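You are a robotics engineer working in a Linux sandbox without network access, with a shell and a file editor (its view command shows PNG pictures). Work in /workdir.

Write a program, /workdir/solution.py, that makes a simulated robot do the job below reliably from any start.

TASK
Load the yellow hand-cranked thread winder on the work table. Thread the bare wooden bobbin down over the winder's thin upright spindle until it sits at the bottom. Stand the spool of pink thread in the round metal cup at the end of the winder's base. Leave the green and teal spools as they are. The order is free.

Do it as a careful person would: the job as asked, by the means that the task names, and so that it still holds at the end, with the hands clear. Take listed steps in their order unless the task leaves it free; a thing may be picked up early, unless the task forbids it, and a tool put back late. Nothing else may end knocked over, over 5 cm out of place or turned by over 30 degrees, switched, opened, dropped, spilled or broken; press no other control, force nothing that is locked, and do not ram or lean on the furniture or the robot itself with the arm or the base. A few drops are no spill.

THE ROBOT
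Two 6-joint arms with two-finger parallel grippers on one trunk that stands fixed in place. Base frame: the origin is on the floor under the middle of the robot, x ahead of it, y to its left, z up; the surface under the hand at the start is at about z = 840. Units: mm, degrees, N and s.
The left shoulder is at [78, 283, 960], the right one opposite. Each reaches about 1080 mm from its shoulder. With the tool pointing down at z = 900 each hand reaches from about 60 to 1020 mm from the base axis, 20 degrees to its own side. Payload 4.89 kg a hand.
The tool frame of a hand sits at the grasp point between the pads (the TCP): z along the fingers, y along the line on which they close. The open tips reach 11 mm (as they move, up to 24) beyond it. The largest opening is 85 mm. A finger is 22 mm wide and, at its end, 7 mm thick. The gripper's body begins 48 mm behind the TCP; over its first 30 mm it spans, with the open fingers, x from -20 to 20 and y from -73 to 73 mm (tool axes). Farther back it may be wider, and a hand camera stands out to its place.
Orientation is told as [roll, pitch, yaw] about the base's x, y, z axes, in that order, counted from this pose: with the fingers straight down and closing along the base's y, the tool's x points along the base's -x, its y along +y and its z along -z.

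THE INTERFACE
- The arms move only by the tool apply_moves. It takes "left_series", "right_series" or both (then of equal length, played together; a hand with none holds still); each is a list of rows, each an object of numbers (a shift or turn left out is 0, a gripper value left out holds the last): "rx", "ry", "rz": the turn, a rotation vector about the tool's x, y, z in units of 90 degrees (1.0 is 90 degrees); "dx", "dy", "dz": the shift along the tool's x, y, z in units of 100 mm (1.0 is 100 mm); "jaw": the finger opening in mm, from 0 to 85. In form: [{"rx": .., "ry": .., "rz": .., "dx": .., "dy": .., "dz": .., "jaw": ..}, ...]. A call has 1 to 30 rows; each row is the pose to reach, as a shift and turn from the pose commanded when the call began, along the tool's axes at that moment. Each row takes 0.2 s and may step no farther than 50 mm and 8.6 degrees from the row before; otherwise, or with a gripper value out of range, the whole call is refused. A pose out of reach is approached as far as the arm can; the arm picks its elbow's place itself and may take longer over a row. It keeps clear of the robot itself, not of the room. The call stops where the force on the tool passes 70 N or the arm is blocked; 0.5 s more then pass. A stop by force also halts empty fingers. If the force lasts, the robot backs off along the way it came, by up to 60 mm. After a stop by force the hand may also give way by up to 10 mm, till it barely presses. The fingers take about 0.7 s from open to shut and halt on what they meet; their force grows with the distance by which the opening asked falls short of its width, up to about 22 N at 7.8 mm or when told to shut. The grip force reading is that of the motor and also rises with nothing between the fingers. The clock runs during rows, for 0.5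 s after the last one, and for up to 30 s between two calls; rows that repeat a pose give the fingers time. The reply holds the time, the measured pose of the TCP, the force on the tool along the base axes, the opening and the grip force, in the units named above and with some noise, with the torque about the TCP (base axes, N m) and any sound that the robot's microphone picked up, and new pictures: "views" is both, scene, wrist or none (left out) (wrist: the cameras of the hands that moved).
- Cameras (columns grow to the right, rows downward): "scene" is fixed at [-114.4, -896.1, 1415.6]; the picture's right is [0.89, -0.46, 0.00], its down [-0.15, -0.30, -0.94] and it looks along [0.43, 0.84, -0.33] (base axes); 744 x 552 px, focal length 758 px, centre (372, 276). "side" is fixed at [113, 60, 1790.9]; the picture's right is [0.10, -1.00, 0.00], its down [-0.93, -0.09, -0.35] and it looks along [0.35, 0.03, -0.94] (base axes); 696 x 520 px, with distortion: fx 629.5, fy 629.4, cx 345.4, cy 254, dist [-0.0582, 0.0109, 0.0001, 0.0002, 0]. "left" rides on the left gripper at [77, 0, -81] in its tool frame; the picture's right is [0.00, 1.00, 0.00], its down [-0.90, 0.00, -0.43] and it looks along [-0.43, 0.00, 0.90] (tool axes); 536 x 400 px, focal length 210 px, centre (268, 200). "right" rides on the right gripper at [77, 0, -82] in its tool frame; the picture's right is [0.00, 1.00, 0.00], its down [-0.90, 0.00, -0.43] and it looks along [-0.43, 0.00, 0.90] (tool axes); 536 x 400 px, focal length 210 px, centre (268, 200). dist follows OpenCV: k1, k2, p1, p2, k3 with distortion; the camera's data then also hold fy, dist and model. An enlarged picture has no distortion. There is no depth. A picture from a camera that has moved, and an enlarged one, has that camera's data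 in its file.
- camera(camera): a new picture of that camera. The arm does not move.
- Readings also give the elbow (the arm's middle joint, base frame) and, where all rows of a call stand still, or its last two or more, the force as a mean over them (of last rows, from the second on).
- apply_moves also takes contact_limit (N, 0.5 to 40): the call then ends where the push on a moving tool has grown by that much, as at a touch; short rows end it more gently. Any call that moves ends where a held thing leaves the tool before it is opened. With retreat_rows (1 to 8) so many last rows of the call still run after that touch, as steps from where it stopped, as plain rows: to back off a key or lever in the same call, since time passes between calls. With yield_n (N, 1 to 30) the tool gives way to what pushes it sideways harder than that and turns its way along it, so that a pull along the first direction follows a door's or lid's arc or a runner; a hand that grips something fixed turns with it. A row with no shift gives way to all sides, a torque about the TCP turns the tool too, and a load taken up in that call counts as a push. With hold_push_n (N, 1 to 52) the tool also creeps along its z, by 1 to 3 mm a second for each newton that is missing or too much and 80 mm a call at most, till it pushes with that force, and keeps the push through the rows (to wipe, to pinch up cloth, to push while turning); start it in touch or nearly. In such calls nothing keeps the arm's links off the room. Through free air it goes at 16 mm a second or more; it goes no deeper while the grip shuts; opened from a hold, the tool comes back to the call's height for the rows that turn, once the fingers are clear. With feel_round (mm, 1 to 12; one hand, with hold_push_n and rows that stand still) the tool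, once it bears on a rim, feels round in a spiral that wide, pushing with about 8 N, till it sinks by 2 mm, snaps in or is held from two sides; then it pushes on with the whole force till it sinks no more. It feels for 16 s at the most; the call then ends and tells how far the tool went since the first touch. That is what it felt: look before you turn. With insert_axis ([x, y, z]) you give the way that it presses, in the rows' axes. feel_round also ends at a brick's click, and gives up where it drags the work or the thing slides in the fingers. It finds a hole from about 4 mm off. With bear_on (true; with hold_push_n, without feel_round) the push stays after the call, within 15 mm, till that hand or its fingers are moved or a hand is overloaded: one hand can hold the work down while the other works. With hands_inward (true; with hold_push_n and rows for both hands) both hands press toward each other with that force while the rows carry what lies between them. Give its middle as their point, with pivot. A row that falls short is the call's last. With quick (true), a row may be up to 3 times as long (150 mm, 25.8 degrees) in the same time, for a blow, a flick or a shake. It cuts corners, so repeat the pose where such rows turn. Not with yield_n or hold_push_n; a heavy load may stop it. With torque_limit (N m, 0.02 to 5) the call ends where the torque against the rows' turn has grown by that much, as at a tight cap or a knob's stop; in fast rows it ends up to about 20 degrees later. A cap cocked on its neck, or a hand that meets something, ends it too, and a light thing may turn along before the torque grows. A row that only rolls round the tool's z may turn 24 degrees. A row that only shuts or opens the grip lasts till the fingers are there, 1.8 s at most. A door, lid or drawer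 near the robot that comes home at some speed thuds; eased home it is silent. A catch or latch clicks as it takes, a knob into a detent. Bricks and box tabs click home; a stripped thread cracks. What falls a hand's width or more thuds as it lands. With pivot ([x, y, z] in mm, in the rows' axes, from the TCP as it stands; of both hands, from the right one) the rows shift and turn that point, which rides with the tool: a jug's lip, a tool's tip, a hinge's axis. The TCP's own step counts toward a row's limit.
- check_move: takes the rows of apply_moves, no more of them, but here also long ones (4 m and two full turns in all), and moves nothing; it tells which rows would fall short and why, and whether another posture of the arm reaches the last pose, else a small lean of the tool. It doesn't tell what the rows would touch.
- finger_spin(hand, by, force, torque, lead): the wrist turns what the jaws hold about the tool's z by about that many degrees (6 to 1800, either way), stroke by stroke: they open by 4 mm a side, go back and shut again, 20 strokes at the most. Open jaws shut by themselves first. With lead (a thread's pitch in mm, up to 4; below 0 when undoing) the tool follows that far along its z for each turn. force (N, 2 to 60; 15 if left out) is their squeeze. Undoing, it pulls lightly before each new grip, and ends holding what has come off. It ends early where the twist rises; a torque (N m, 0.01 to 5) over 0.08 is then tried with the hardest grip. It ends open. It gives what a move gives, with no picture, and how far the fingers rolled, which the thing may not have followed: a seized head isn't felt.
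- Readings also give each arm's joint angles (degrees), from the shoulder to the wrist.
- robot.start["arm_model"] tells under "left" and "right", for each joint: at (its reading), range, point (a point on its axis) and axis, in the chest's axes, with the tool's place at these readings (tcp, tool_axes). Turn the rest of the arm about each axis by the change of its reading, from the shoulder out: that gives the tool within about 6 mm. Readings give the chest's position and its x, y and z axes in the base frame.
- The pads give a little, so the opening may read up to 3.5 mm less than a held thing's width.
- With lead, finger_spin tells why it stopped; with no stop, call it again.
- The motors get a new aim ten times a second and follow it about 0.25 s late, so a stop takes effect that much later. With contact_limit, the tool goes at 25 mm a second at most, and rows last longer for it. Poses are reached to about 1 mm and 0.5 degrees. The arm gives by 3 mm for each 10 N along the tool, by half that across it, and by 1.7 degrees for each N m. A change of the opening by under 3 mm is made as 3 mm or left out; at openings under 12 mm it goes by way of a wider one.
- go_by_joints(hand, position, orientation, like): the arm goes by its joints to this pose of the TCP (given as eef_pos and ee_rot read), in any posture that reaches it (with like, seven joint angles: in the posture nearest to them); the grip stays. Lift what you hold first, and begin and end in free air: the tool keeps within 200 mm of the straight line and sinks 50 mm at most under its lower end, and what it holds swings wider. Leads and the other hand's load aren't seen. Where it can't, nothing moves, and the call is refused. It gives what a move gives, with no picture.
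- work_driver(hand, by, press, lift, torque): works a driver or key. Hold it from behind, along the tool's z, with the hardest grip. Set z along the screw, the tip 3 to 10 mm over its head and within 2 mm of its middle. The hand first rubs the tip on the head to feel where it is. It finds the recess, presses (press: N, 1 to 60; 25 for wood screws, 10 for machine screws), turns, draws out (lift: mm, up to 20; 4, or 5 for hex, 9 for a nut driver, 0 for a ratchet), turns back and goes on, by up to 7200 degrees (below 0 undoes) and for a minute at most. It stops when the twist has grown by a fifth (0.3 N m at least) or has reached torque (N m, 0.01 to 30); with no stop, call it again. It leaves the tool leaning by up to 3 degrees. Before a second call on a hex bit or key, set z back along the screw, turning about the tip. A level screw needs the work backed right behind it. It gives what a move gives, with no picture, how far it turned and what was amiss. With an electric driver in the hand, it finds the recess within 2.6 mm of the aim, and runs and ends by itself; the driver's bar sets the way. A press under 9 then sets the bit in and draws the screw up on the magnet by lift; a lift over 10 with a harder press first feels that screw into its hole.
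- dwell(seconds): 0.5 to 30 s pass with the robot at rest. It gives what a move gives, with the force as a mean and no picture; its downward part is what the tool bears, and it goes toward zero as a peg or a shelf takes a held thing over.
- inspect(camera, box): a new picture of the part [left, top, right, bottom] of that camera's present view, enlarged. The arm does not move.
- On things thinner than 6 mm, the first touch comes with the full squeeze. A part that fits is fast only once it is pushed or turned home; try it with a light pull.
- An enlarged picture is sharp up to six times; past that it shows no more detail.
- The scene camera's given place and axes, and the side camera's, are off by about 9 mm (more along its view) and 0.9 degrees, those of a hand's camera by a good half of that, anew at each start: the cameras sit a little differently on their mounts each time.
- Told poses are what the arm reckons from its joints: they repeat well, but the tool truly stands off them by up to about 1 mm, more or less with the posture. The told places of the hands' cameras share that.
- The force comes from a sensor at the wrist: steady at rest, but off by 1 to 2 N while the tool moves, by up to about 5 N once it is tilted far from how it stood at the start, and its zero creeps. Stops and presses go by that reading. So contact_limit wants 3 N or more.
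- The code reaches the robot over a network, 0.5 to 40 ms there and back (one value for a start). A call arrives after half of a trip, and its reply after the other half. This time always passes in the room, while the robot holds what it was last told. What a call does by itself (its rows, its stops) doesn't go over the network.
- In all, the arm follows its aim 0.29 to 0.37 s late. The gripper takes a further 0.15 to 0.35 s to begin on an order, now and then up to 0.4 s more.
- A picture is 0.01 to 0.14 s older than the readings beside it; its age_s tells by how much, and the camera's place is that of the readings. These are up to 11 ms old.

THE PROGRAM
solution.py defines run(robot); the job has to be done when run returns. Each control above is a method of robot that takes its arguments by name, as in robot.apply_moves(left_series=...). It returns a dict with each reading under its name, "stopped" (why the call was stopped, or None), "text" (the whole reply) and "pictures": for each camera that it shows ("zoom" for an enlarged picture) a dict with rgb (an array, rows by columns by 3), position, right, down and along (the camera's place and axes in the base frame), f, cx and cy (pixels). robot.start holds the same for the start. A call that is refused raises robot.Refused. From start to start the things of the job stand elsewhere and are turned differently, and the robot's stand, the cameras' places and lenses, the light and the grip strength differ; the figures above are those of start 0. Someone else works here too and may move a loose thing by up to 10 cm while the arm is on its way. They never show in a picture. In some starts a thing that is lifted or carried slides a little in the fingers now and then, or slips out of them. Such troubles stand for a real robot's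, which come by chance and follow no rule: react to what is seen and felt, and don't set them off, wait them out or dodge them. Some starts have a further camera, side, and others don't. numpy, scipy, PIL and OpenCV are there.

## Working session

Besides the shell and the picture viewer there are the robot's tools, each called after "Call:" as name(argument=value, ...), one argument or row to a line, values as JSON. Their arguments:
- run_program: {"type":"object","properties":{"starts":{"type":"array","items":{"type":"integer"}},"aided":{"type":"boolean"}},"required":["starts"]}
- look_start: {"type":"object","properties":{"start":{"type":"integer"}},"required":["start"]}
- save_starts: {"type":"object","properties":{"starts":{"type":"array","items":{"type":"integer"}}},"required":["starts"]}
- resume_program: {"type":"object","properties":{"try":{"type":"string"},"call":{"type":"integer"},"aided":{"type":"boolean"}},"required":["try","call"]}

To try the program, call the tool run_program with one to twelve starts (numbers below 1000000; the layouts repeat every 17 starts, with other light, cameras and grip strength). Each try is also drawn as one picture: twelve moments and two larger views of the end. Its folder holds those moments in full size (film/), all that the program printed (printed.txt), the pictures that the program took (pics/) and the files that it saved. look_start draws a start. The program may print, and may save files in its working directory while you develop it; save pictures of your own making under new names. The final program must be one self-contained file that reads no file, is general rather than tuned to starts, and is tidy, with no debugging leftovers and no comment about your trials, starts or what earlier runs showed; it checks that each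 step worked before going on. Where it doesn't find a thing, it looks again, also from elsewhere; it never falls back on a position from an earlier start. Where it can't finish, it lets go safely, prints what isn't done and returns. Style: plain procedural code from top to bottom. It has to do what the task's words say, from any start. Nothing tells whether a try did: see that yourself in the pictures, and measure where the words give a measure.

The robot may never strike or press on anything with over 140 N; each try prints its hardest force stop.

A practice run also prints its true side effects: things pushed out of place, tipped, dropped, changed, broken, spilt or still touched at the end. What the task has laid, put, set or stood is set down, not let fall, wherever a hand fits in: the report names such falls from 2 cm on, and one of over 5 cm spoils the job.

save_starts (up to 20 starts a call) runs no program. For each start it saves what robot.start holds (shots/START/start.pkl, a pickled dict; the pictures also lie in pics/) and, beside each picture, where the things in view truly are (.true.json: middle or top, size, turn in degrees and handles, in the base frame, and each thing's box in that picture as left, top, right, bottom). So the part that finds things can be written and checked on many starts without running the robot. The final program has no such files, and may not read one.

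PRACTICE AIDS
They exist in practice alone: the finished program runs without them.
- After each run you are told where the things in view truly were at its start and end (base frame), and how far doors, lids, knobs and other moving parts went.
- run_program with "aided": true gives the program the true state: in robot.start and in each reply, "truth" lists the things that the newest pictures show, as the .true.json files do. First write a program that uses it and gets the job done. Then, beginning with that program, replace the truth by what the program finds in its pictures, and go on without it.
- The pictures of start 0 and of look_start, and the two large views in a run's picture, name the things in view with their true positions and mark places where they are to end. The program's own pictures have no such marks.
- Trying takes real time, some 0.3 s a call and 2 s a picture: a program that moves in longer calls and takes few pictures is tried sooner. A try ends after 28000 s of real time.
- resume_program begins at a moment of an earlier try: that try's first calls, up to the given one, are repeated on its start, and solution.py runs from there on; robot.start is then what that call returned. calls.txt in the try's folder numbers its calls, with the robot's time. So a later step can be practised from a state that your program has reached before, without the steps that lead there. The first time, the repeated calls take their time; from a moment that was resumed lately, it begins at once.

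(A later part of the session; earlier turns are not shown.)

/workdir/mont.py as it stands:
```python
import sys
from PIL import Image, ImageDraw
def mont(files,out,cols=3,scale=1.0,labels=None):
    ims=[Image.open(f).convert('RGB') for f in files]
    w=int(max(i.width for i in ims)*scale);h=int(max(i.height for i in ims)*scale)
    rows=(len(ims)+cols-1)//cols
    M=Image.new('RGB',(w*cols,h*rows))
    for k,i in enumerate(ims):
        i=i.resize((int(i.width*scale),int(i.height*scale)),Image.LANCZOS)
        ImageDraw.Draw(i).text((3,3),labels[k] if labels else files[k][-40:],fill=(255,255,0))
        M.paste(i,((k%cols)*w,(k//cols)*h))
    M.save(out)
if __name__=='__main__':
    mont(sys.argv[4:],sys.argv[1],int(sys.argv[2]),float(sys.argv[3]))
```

View /workdir/v/a.png

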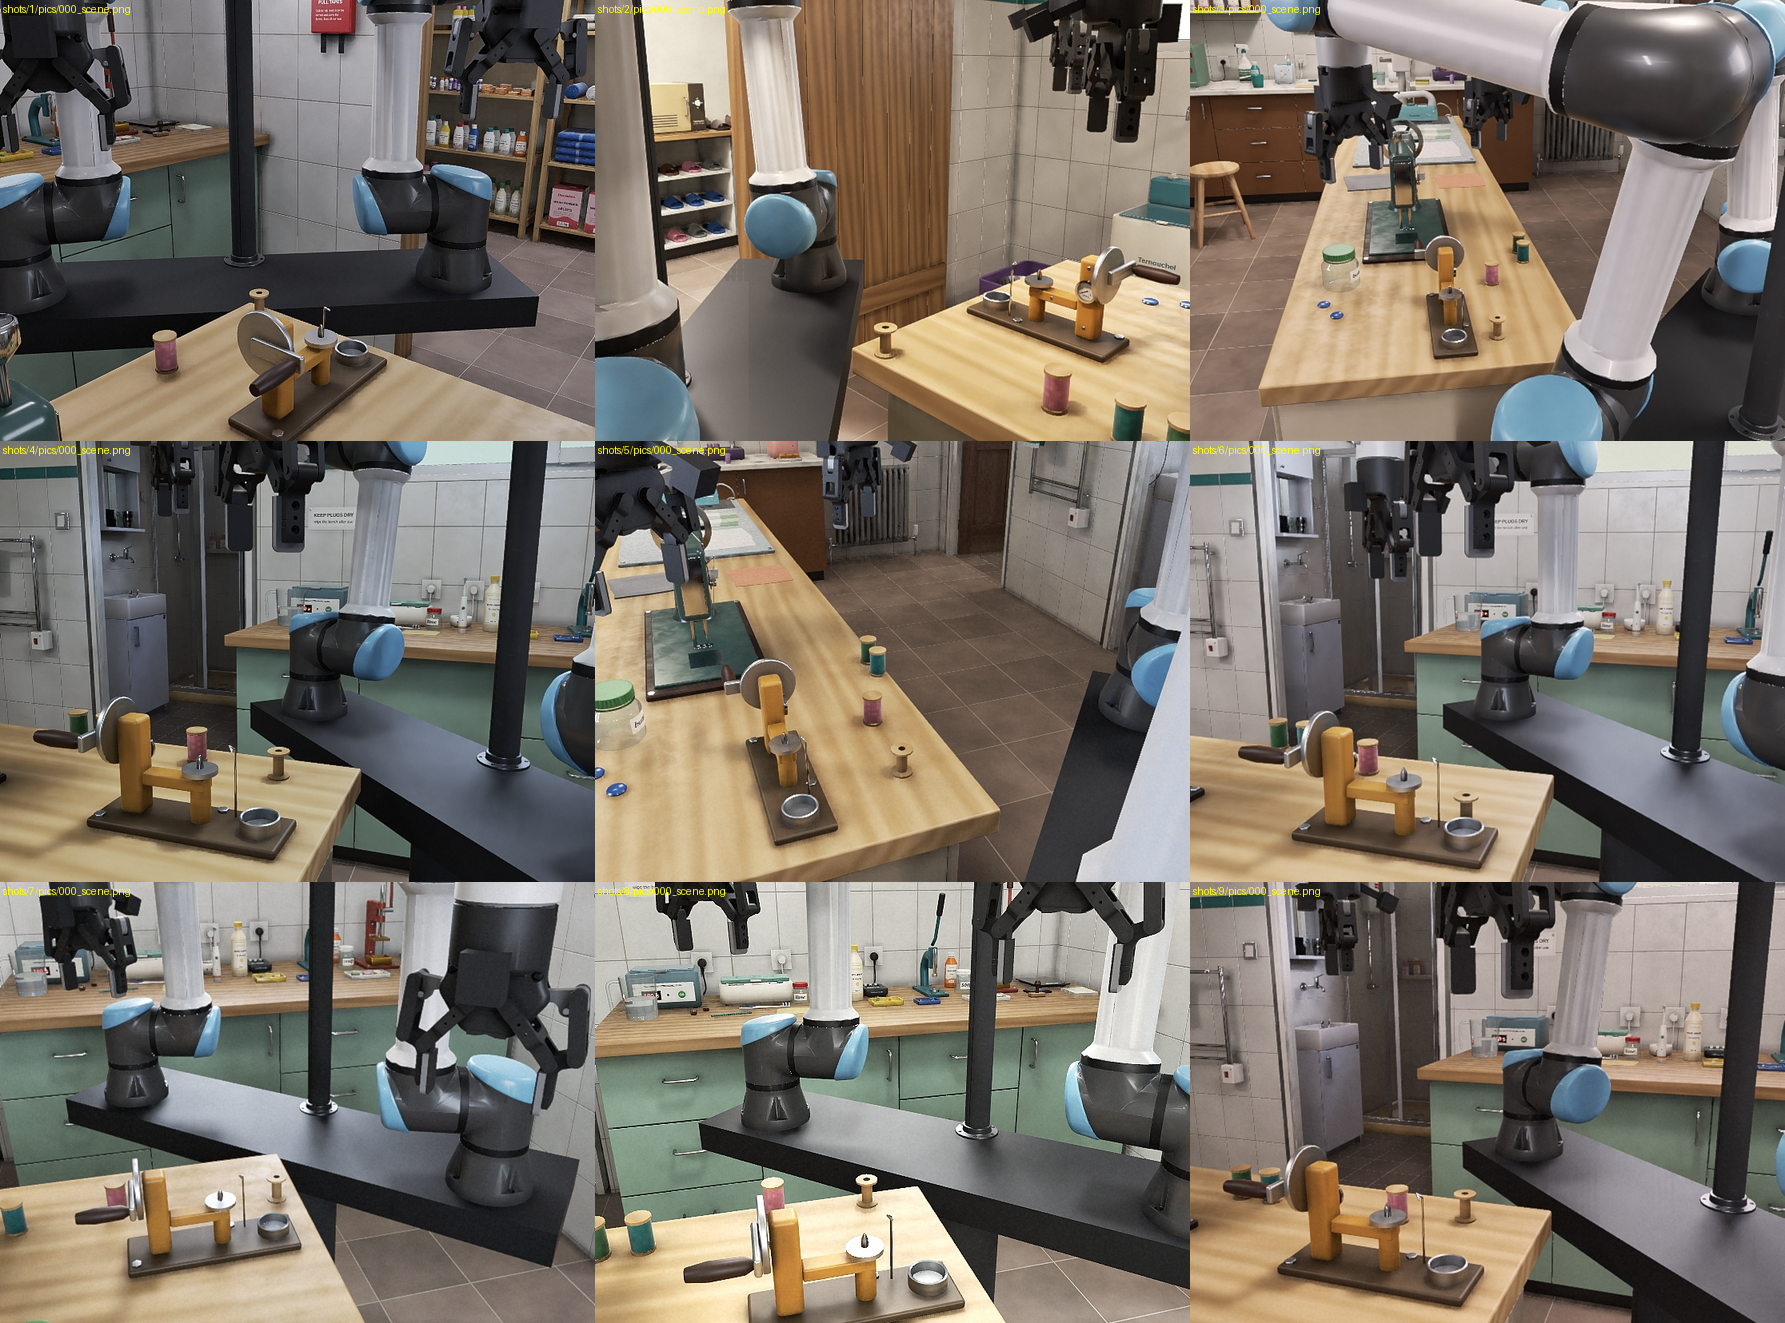

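View /workdir/v/b.png

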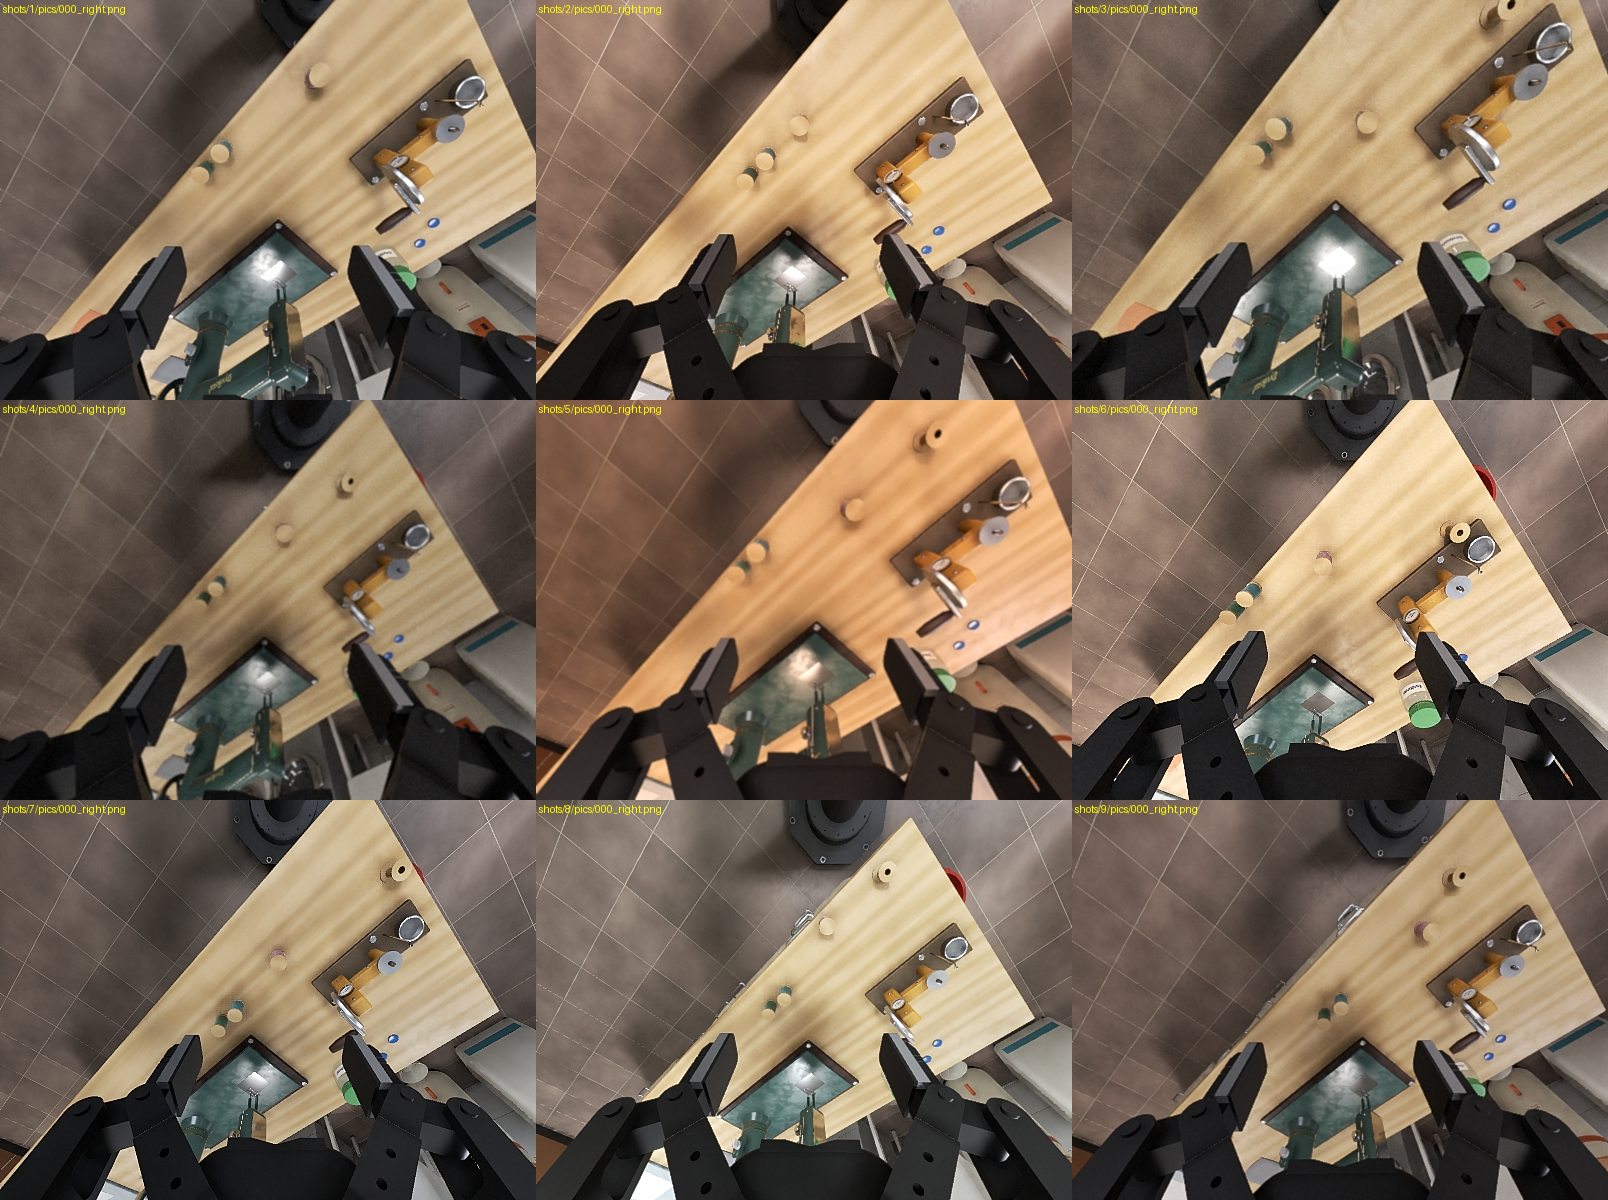

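```bash
cd /workdir; cat > lib0.py <<'E'
import numpy as np, pickle, time
from scipy.spatial.transform import Rotation as Rot
R0=np.diag([-1.,1.,-1.])
def rot_of(rpy): return Rot.from_euler('xyz',rpy,degrees=True).as_matrix()@R0
def pose(r,h): return np.array(r[h+'_eef_pos'],float),rot_of(r[h+'_ee_rot'])
def rows_to(p0,Ra,p1,Rb,jaw=None,step=40,ang=7.5):
    d=Ra.T@(p1-p0); rv=Rot.from_matrix(Ra.T@Rb).as_rotvec(degrees=True)
    n=int(max(1,np.ceil(np.linalg.norm(d)/step),np.ceil(np.linalg.norm(rv)/ang)))
    rows=[]
    for i in range(1,n+1):
        f=i/n
        row=dict(dx=d[0]*f/100,dy=d[1]*f/100,dz=d[2]*f/100,rx=rv[0]*f/90,ry=rv[1]*f/90,rz=rv[2]*f/90)
        row={k:float(v) for k,v in row.items()}
        if jaw is not None: row['jaw']=jaw
        rows.append(row)
    return rows
def go(robot,r,h,p,R,jaw=None,**kw):
    p0,Ra=pose(r,h)
    rows=rows_to(p0,Ra,np.array(p,float),R,jaw)
    return robot.apply_moves(**{h+'_series':rows+rows[-1:]},**kw)
def true(r,name,key='centre'):
    return [np.array(t[key]) for t in r['truth'] if t['name']==name and key in t]
E
cat lib0.py > solution.py; cat >> solution.py <<'E'
def run(robot):
    r=robot.start
    print(type(r['truth']), str(r['truth'])[:600])
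    sp=np.array([488,78,916.]); cup=np.array([436,129,855.])
    z=robot.inspect(camera='scene',box=[180,310,304,402])
    print({k:v for k,v in z['pictures']['zoom'].items() if k!='rgb'},z['pictures']['zoom']['rgb'].shape)
    z=robot.inspect(camera='scene',box=[260,370,384,490])
    z=robot.inspect(camera='scene',box=[110,310,390,520])
    z=robot.inspect(camera='scene',box=[320,370,400,440])
    r=go(robot,r,'left',[494,400,1172],rot_of([0,0,0]))
    r=go(robot,r,'right',[488,78,1100],rot_of([0,0,0]))
    r=go(robot,r,'right',[488,78,1020],rot_of([0,0,0]),views='wrist')
    print(r['text'])
    z=robot.inspect(camera='right',box=[180,80,360,260])
    print({k:v for k,v in z['pictures']['zoom'].items() if k!='rgb'},z['pictures']['zoom']['rgb'].shape)
    print(z['text'])
    r=go(robot,r,'right',[470,60,1000],rot_of([0,0,45]),views='wrist')
    z=robot.inspect(camera='right',box=[180,80,420,260])
    r=go(robot,r,'right',[340,-23,950],rot_of([0,0,45]),views='wrist')
    z=robot.inspect(camera='right',box=[220,130,320,230])
    r=go(robot,r,'right',[425,-136,960],rot_of([0,0,45]),views='wrist')
    z=robot.inspect(camera='right',box=[220,130,320,230])
E
```

```text
(no output)
```

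Call:
run_program(
  starts=[4],
  aided=true,
)

```text
start 4: the program ran to its end; ended at 11 s after 14 calls; force stops 0; side effects: none; picture: runs/002_start4/film.png
truly, at the start (base frame, mm): wooden bobbin middle [340.0, -23.0, 860.0], turned -91.0 degrees; winder spindle top [488.0, 78.0, 916.0], turned -45.0 degrees; thread spool middle [425.0, -136.0, 865.0], turned -2.0 degrees; winder spool cup top [436.0, 129.0, 855.0], turned -45.0 degrees; winder spindle middle [488.0, 78.0, 914.0], turned to -0.0 degrees (shut 0.0, open 360.0); winder crank middle [582.0, 6.0, 950.0], turned to -0.0 degrees (shut 0.0, open 360.0); thread spool middle [536.0, -277.0, 865.0], turned 135.0 degrees; spare button middle [700.0, 177.0, 842.0], turned 155.0 degrees; thread spool middle [575.0, -316.0, 865.0], turned 135.0 degrees; spare button middle [757.0, 163.0, 842.0], turned 135.0 degrees; presser foot middle [847.0, -163.0, 1060.0], slid to 0.0 (shut 0.0, open 25.0); button jar lid middle [799.0, 78.0, 919.0], turned -55.0 degrees
truly, at the end (base frame, mm): wooden bobbin middle [293.0, 22.0, 860.0], turned -91.0 degrees; winder spindle top [488.0, 78.0, 916.0], turned -45.0 degrees; thread spool middle [425.0, -136.0, 865.0], turned -2.0 degrees; winder spool cup top [436.0, 129.0, 855.0], turned -45.0 degrees; thread spool middle [536.0, -277.0, 865.0], turned 135.0 degrees; winder crank middle [582.0, 6.0, 950.0], turned to -0.0 degrees (shut 0.0, open 360.0); winder spindle middle [488.0, 78.0, 914.0], turned to -0.0 degrees (shut 0.0, open 360.0); thread spool middle [575.0, -316.0, 865.0], turned 135.0 degrees; work table thread top drawer middle [551.0, -78.0, 631.0], slid to 0.0 (shut 0.0, open 350.0); needle bar middle [832.0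, -178.0, 955.0], slid to 0.0 (shut 0.0, open 22.0); button jar lid middle [799.0, 78.0, 919.0], turned -55.0 degrees; spare button middle [700.0, 177.0, 842.0], turned 155.0 degrees; presser foot middle [847.0, -163.0, 1060.0], slid to 0.0 (shut 0.0, open 25.0); button jar middle [799.0, 78.0, 881.0], turned -55.0 degrees
truly, parts that move: winder spindle turns from 0 (shut) to 360 (open) degrees: -0 at the start, -0 to -0 on the way, -0 at the end; winder crank turns from 0 (shut) to 360 (open) degrees: -0 at the start, -0 to -0 on the way, -0 at the end; presser foot slides from 0 (shut) to 25 (open) mm: 0 at the start, 0 to 0 on the way, 0 at the end; work table thread top drawer slides from 0 (shut) to 350 (open) mm: 0 at the start, 0 to 0 on the way, 0 at the end; needle bar slides from 0 (shut) to 22 (open) mm: 0 at the start, 0 to 0 on the way, 0 at the end
<class 'list'> [{'name': 'wooden bobbin', 'centre': [340.0, -23.0, 860.0], 'size': [32.0, 32.0, 40.0], 'yaw': -91.0, 'tilt': 0, 'foot_top_z': [840.0, 880.0]}, {'name': 'winder spindle', 'top': [488.0, 78.0, 916.0], 'size': [40.0, 40.0], 'yaw': -45.0}, {'name': 'thread spool', 'centre': [425.0, -136.0, 865.0], 'size': [32.0, 30.0, 50.0], 'yaw': -2.0, 'tilt': 0, 'foot_top_z': [840.0, 890.0]}, {'name': 'winder spool cup', 'top': [436.0, 129.0, 855.0], 'size': [36.0, 36.0], 'yaw': -45.0}, {'name': 'winder spindle', 'centre': [488.0, 78.0, 914.0], 'moves': 'turns', 'axis': [0.0, 0.0, 1.0], 'pivot': [488.0, 78.0, 
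{'position': array([ 674.7,  683.1, 1164.1]), 'right': array([-0.8829,  0.4695,  0.    ]), 'down': array([ 0.0824,  0.155 , -0.9845]), 'along': array([-0.4622, -0.8692, -0.1756]), 'f': 4263.8, 'cx': 1152.0, 'cy': -204.0, 'age_s': 0.071} (552, 744, 3)
clock: 5.2
left_eef_pos: [493.5, 399.5, 1172.0]
left_ee_rot: [0.0, 0.0, 0.0]
left_force: [0.3, -0.2, -0.6]
left_torque: [0.01, 0.02, -0.01]
left_grip_width: 85.1
left_gripper_force: 0.0
left_joint angles: [-15.3, -10.5, 0.0, 95.3, 84.8, 90.0, -15.3]
left_elbow: [-13.1, 392.8, 1378.0]
right_eef_pos: [488.1, 77.6, 1020.1]
right_ee_rot: [0.0, 0.0, 0.0]
right_force: [-0.1, 0.0, -0.2]
right_torque: [0.0, -0.01, 0.01]
right_grip_width: 85.1
right_gripper_force: 0.2
right_joint angles: [37.5, 22.3, 0.0, 81.2, 103.5, 90.0, 37.5]
right_elbow: [183.8, -316.0, 1353.0]
right joints allow a turn about the tool's z of: [130.0, -210.0]
chest position: [-0.1, -0.0, 960.0]
chest axes: [[1.0, 0.0, 0.0], [0.0, 1.0, 0.0], [0.0, 0.0, 1.0]]
{'position': array([ 411.3,   78.2, 1101.7]), 'right': array([-2.e-04,  1.e+00, -1.e-04]), 'down': array([9.021e-01, 3.000e-04, 4.315e-01]), 'along': array([ 0.4315,  0.    , -0.9021]), 'f': 466.4, 'cx': 263.6, 'cy': 266.7, 'age_s': 0.045} (400, 536, 3)
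2.22 times; it has an f, cx and cy of its own
```

```bash
cd /workdir; ls runs/002_start4 runs/002_start4/pics runs/002_start4/film; cat runs/002_start4/calls.txt | cut -c1-200; python3 mont.py v/a.png 2 1 runs/002_start4/pics/00[1-4]*zoom*.png
```

```text
runs/002_start4:
calls.txt
film
film.png
pics
printed.txt
solution.py

runs/002_start4/film:
00_0s.png
01_0s.png
02_5s.png
03_5s.png
04_5s.png
05_5s.png
06_11s.png
07_11s.png
08_11s.png
09_11s.png
10_11s.png
11_11s.png

runs/002_start4/pics:
000_left.json
000_left.png
000_right.json
000_right.png
000_scene.json
000_scene.png
000_side.json
000_side.png
001_zoom.json
001_zoom.png
002_zoom.json
002_zoom.png
003_zoom.json
003_zoom.png
004_zoom.json
004_zoom.png
007_right.json
007_right.png
009_zoom.json
009_zoom.png
010_right.json
010_right.png
011_zoom.json
011_zoom.png
012_right.json
012_right.png
013_zoom.json
013_zoom.png
014_right.json
014_right.png
016_zoom.json
016_zoom.png
1 0.1 s inspect
2 0.1 s inspect
3 0.1 s inspect
4 0.1 s inspect
5 1.8 s apply_moves
6 4.0 s apply_moves
7 5.2 s apply_moves
8 5.2 s inspect
9 7.5 s apply_moves
10 7.5 s inspect
11 9.3 s apply_moves
12 9.3 s inspect
13 11.0 s apply_moves
14 11.0 s inspect
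```

View /workdir/v/a.png

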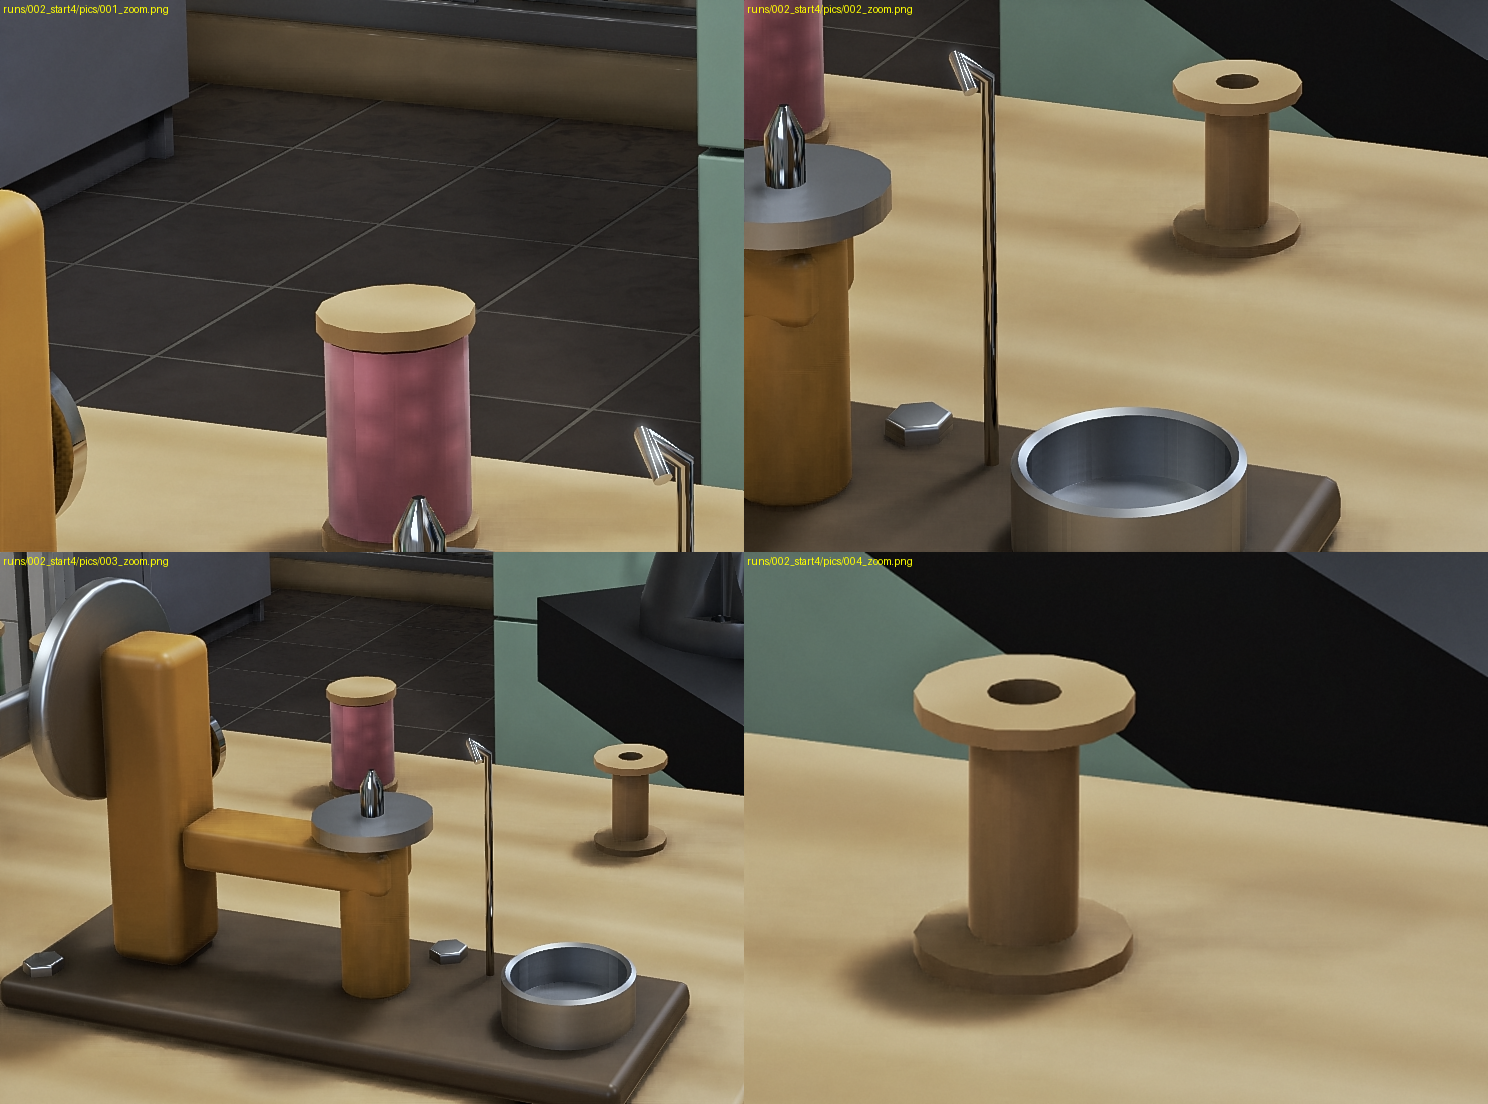

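```bash
cd /workdir; python3 mont.py v/a.png 3 1.1 runs/002_start4/pics/{007_right,009_zoom,010_right,011_zoom,012_right,013_zoom,014_right,016_zoom}.png; cat runs/002_start4/pics/{007_right,009_zoom,010_right,011_zoom,012_right,013_zoom,014_right,016_zoom}.json
```

```text
{"position": [411.3, 78.2, 1101.7], "right": [-0.0002, 1.0, -0.0001], "down": [0.9021, 0.0003, 0.4315], "along": [0.4315, 0.0, -0.9021], "f": 209.9, "cx": 268.0, "cy": 200.0, "age_s": 0.025}{"position": [411.3, 78.2, 1101.7], "right": [-0.0002, 1.0, -0.0001], "down": [0.9021, 0.0003, 0.4315], "along": [0.4315, 0.0, -0.9021], "f": 466.4, "cx": 263.6, "cy": 266.7, "age_s": 0.045}{"position": [415.9, 7.1, 1081.2], "right": [-0.7014, 0.7127, 0.0012], "down": [0.6435, 0.6326, 0.4311], "along": [0.3065, 0.3032, -0.9023], "f": 209.9, "cx": 268.0, "cy": 200.0, "age_s": 0.038}{"position": [415.9, 7.1, 1081.2], "right": [-0.7014, 0.7127, 0.0012], "down": [0.6435, 0.6325, 0.4311], "along": [0.3065, 0.3032, -0.9023], "f": 466.4, "cx": 196.9, "cy": 266.7, "age_s": 0.025}{"position": [286.0, -78.4, 1032.0], "right": [-0.7075, 0.7067, 0.001], "down": [0.6379, 0.6379, 0.4316], "along": [0.3043, 0.3059, -0.9021], "f": 209.9, "cx": 268.0, "cy": 200.0, "age_s": 0.052}{"position": [286.1, -78.4, 1032.0], "right": [-0.7075, 0.7067, 0.001], "down": [0.6379, 0.638, 0.4314], "along": [0.3042, 0.3058, -0.9022], "f": 839.5, "cx": 260.0, "cy": 280.0, "age_s": 0.039}{"position": [371.4, -188.8, 1041.7], "right": [-0.7083, 0.7059, -0.0043], "down": [0.6368, 0.6417, 0.4274], "along": [0.3045, 0.3, -0.904], "f": 209.9, "cx": 268.0, "cy": 200.0, "age_s": 0.033}{"position": [371.3, -188.8, 1041.7], "right": [-0.7083, 0.7059, -0.0044], "down": [0.6368, 0.6417, 0.4274], "along": [0.3046, 0.2999, -0.904], "f": 839.5, "cx": 260.0, "cy":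 280.0, "age_s": 0.053}
```

View /workdir/v/a.png

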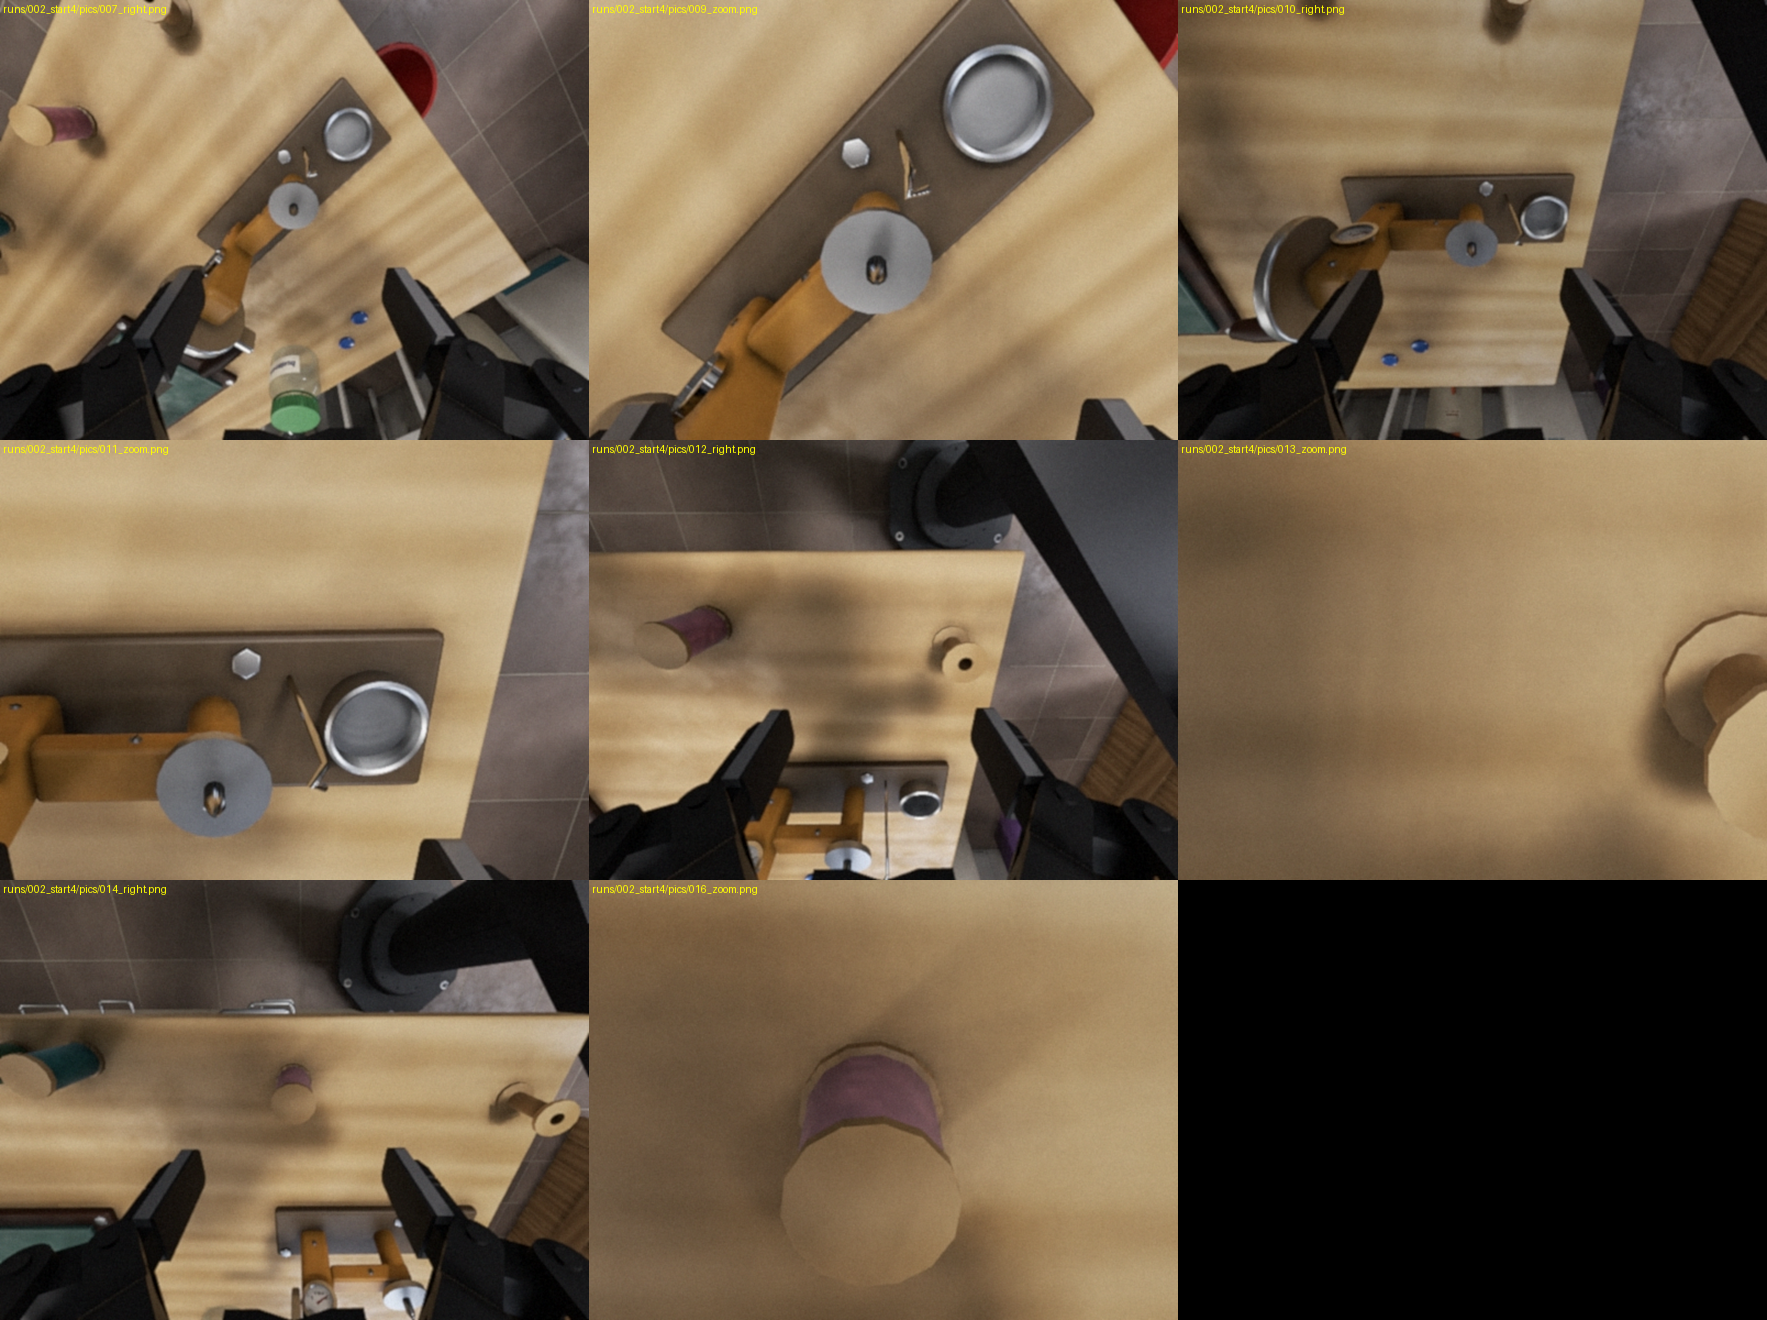

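```bash
cd /workdir; cat > lib0.py <<'E'
import numpy as np, pickle, time
from scipy.spatial.transform import Rotation as Rot
R0=np.diag([-1.,1.,-1.])
def rot_of(rpy): return Rot.from_euler('xyz',rpy,degrees=True).as_matrix()@R0
def pose(r,h): return np.array(r[h+'_eef_pos'],float),rot_of(r[h+'_ee_rot'])
S={}
LOG=[]
def rows_to(p0,Ra,p1,Rb,jaw=None,step=40,ang=7.5):
    d=Ra.T@(p1-p0); rv=Rot.from_matrix(Ra.T@Rb).as_rotvec(degrees=True)
    n=int(max(1,np.ceil(np.linalg.norm(d)/step),np.ceil(np.linalg.norm(rv)/ang)))
    rows=[]
    for i in range(1,n+1):
        f=i/n
        row=dict(dx=d[0]*f/100,dy=d[1]*f/100,dz=d[2]*f/100,rx=rv[0]*f/90,ry=rv[1]*f/90,rz=rv[2]*f/90)
        row={k:float(v) for k,v in row.items()}
        if jaw is not None: row['jaw']=jaw
        rows.append(row)
    return rows
def go(robot,h,p,R,jaw=None,step=40,**kw):
    if h not in S: S[h]=pose(robot.start,h)
    p0,Ra=S[h]; p=np.array(p,float)
    rows=rows_to(p0,Ra,p,R,jaw,step)
    r=robot.apply_moves(**{h+'_series':rows+rows[-1:]},**kw)
    S[h]=pose(r,h) if r['stopped'] else (p,R)
    print(h,np.round(p,1),'->',r[h+'_eef_pos'],r[h+'_ee_rot'],'F',r[h+'_force'],'w',r[h+'_grip_width'],r[h+'_gripper_force'],'t',r['clock'],r['stopped'] or '',[l for l in r['text'].split('\n') if ':' not in l or 'sound' in l])
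    S['r']=r
    return r
def true(r,name,key='centre'):
    return [t for t in r['truth'] if t['name']==name and key in t]
E
cat lib0.py > solution.py; cat >> solution.py <<'E'
def thing(r,name):
    c=true(r,name)
    if name=='thread spool': c=[t for t in c if not (t['yaw']==135 and t['tilt']==0)]
    return c[0] if c else None
def run(robot):
    r=robot.start
    sp=np.array(true(r,'winder spindle','top')[0]['top']); cup=np.array(true(r,'winder spool cup','top')[0]['top'])
    go(robot,'left',[450,520,1230],rot_of([0,0,0]))
    Rp=rot_of([0,0,-45])
    for name,goal,h,gz in (('thread spool',cup,50,43),('wooden bobbin',sp,40,28)):
        t=thing(robot.start,name); c=np.array(t['centre'])
        R=rot_of([0,0,45])
        go(robot,'right',[c[0],c[1],1080],R)
        for z in (1000,930,905+h-40):
            r=go(robot,'right',[c[0],c[1],z],R,jaw=60,views='wrist')
            t=thing(r,name) or t; print(t)
            if np.linalg.norm(np.array(t['centre'])-c)>1:
                c=np.array(t['centre']); print('MOVED')
                go(robot,'right',[c[0],c[1],z],R)
        r=go(robot,'right',[c[0],c[1],840+gz],R,views='wrist',contact_limit=8); print(thing(r,name))
        r=go(robot,'right',[c[0],c[1],840+gz],R,jaw=0)
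        r=go(robot,'right',[c[0],c[1],840+gz],R,jaw=0,views='wrist'); print(thing(r,name))
        r=go(robot,'right',[c[0],c[1],850+gz],R,views='wrist'); print(thing(r,name))
        r=go(robot,'right',[c[0],c[1],1000],R,views='wrist'); print(thing(r,name))
        if r['right_grip_width']<20: continue
        r=go(robot,'right',[goal[0],goal[1],1000],Rp,views='wrist'); print(thing(r,name))
        if r['right_grip_width']<20: continue
        r=go(robot,'right',[goal[0],goal[1],goal[2]+gz+28],Rp,views='wrist'); print(thing(r,name))
        if r['right_grip_width']<20: continue
        r=go(robot,'right',[goal[0],goal[1],goal[2]+gz-4],Rp,views='wrist',contact_limit=5); print(thing(r,name))
        p=S['right'][0]
        r=go(robot,'right',p,Rp,jaw=50)
        r=go(robot,'right',[p[0],p[1],1030],Rp,views='wrist'); print(thing(r,name))
    go(robot,'right',[p[0],p[1],1100],Rp)
E
```

```text
(no output)
```

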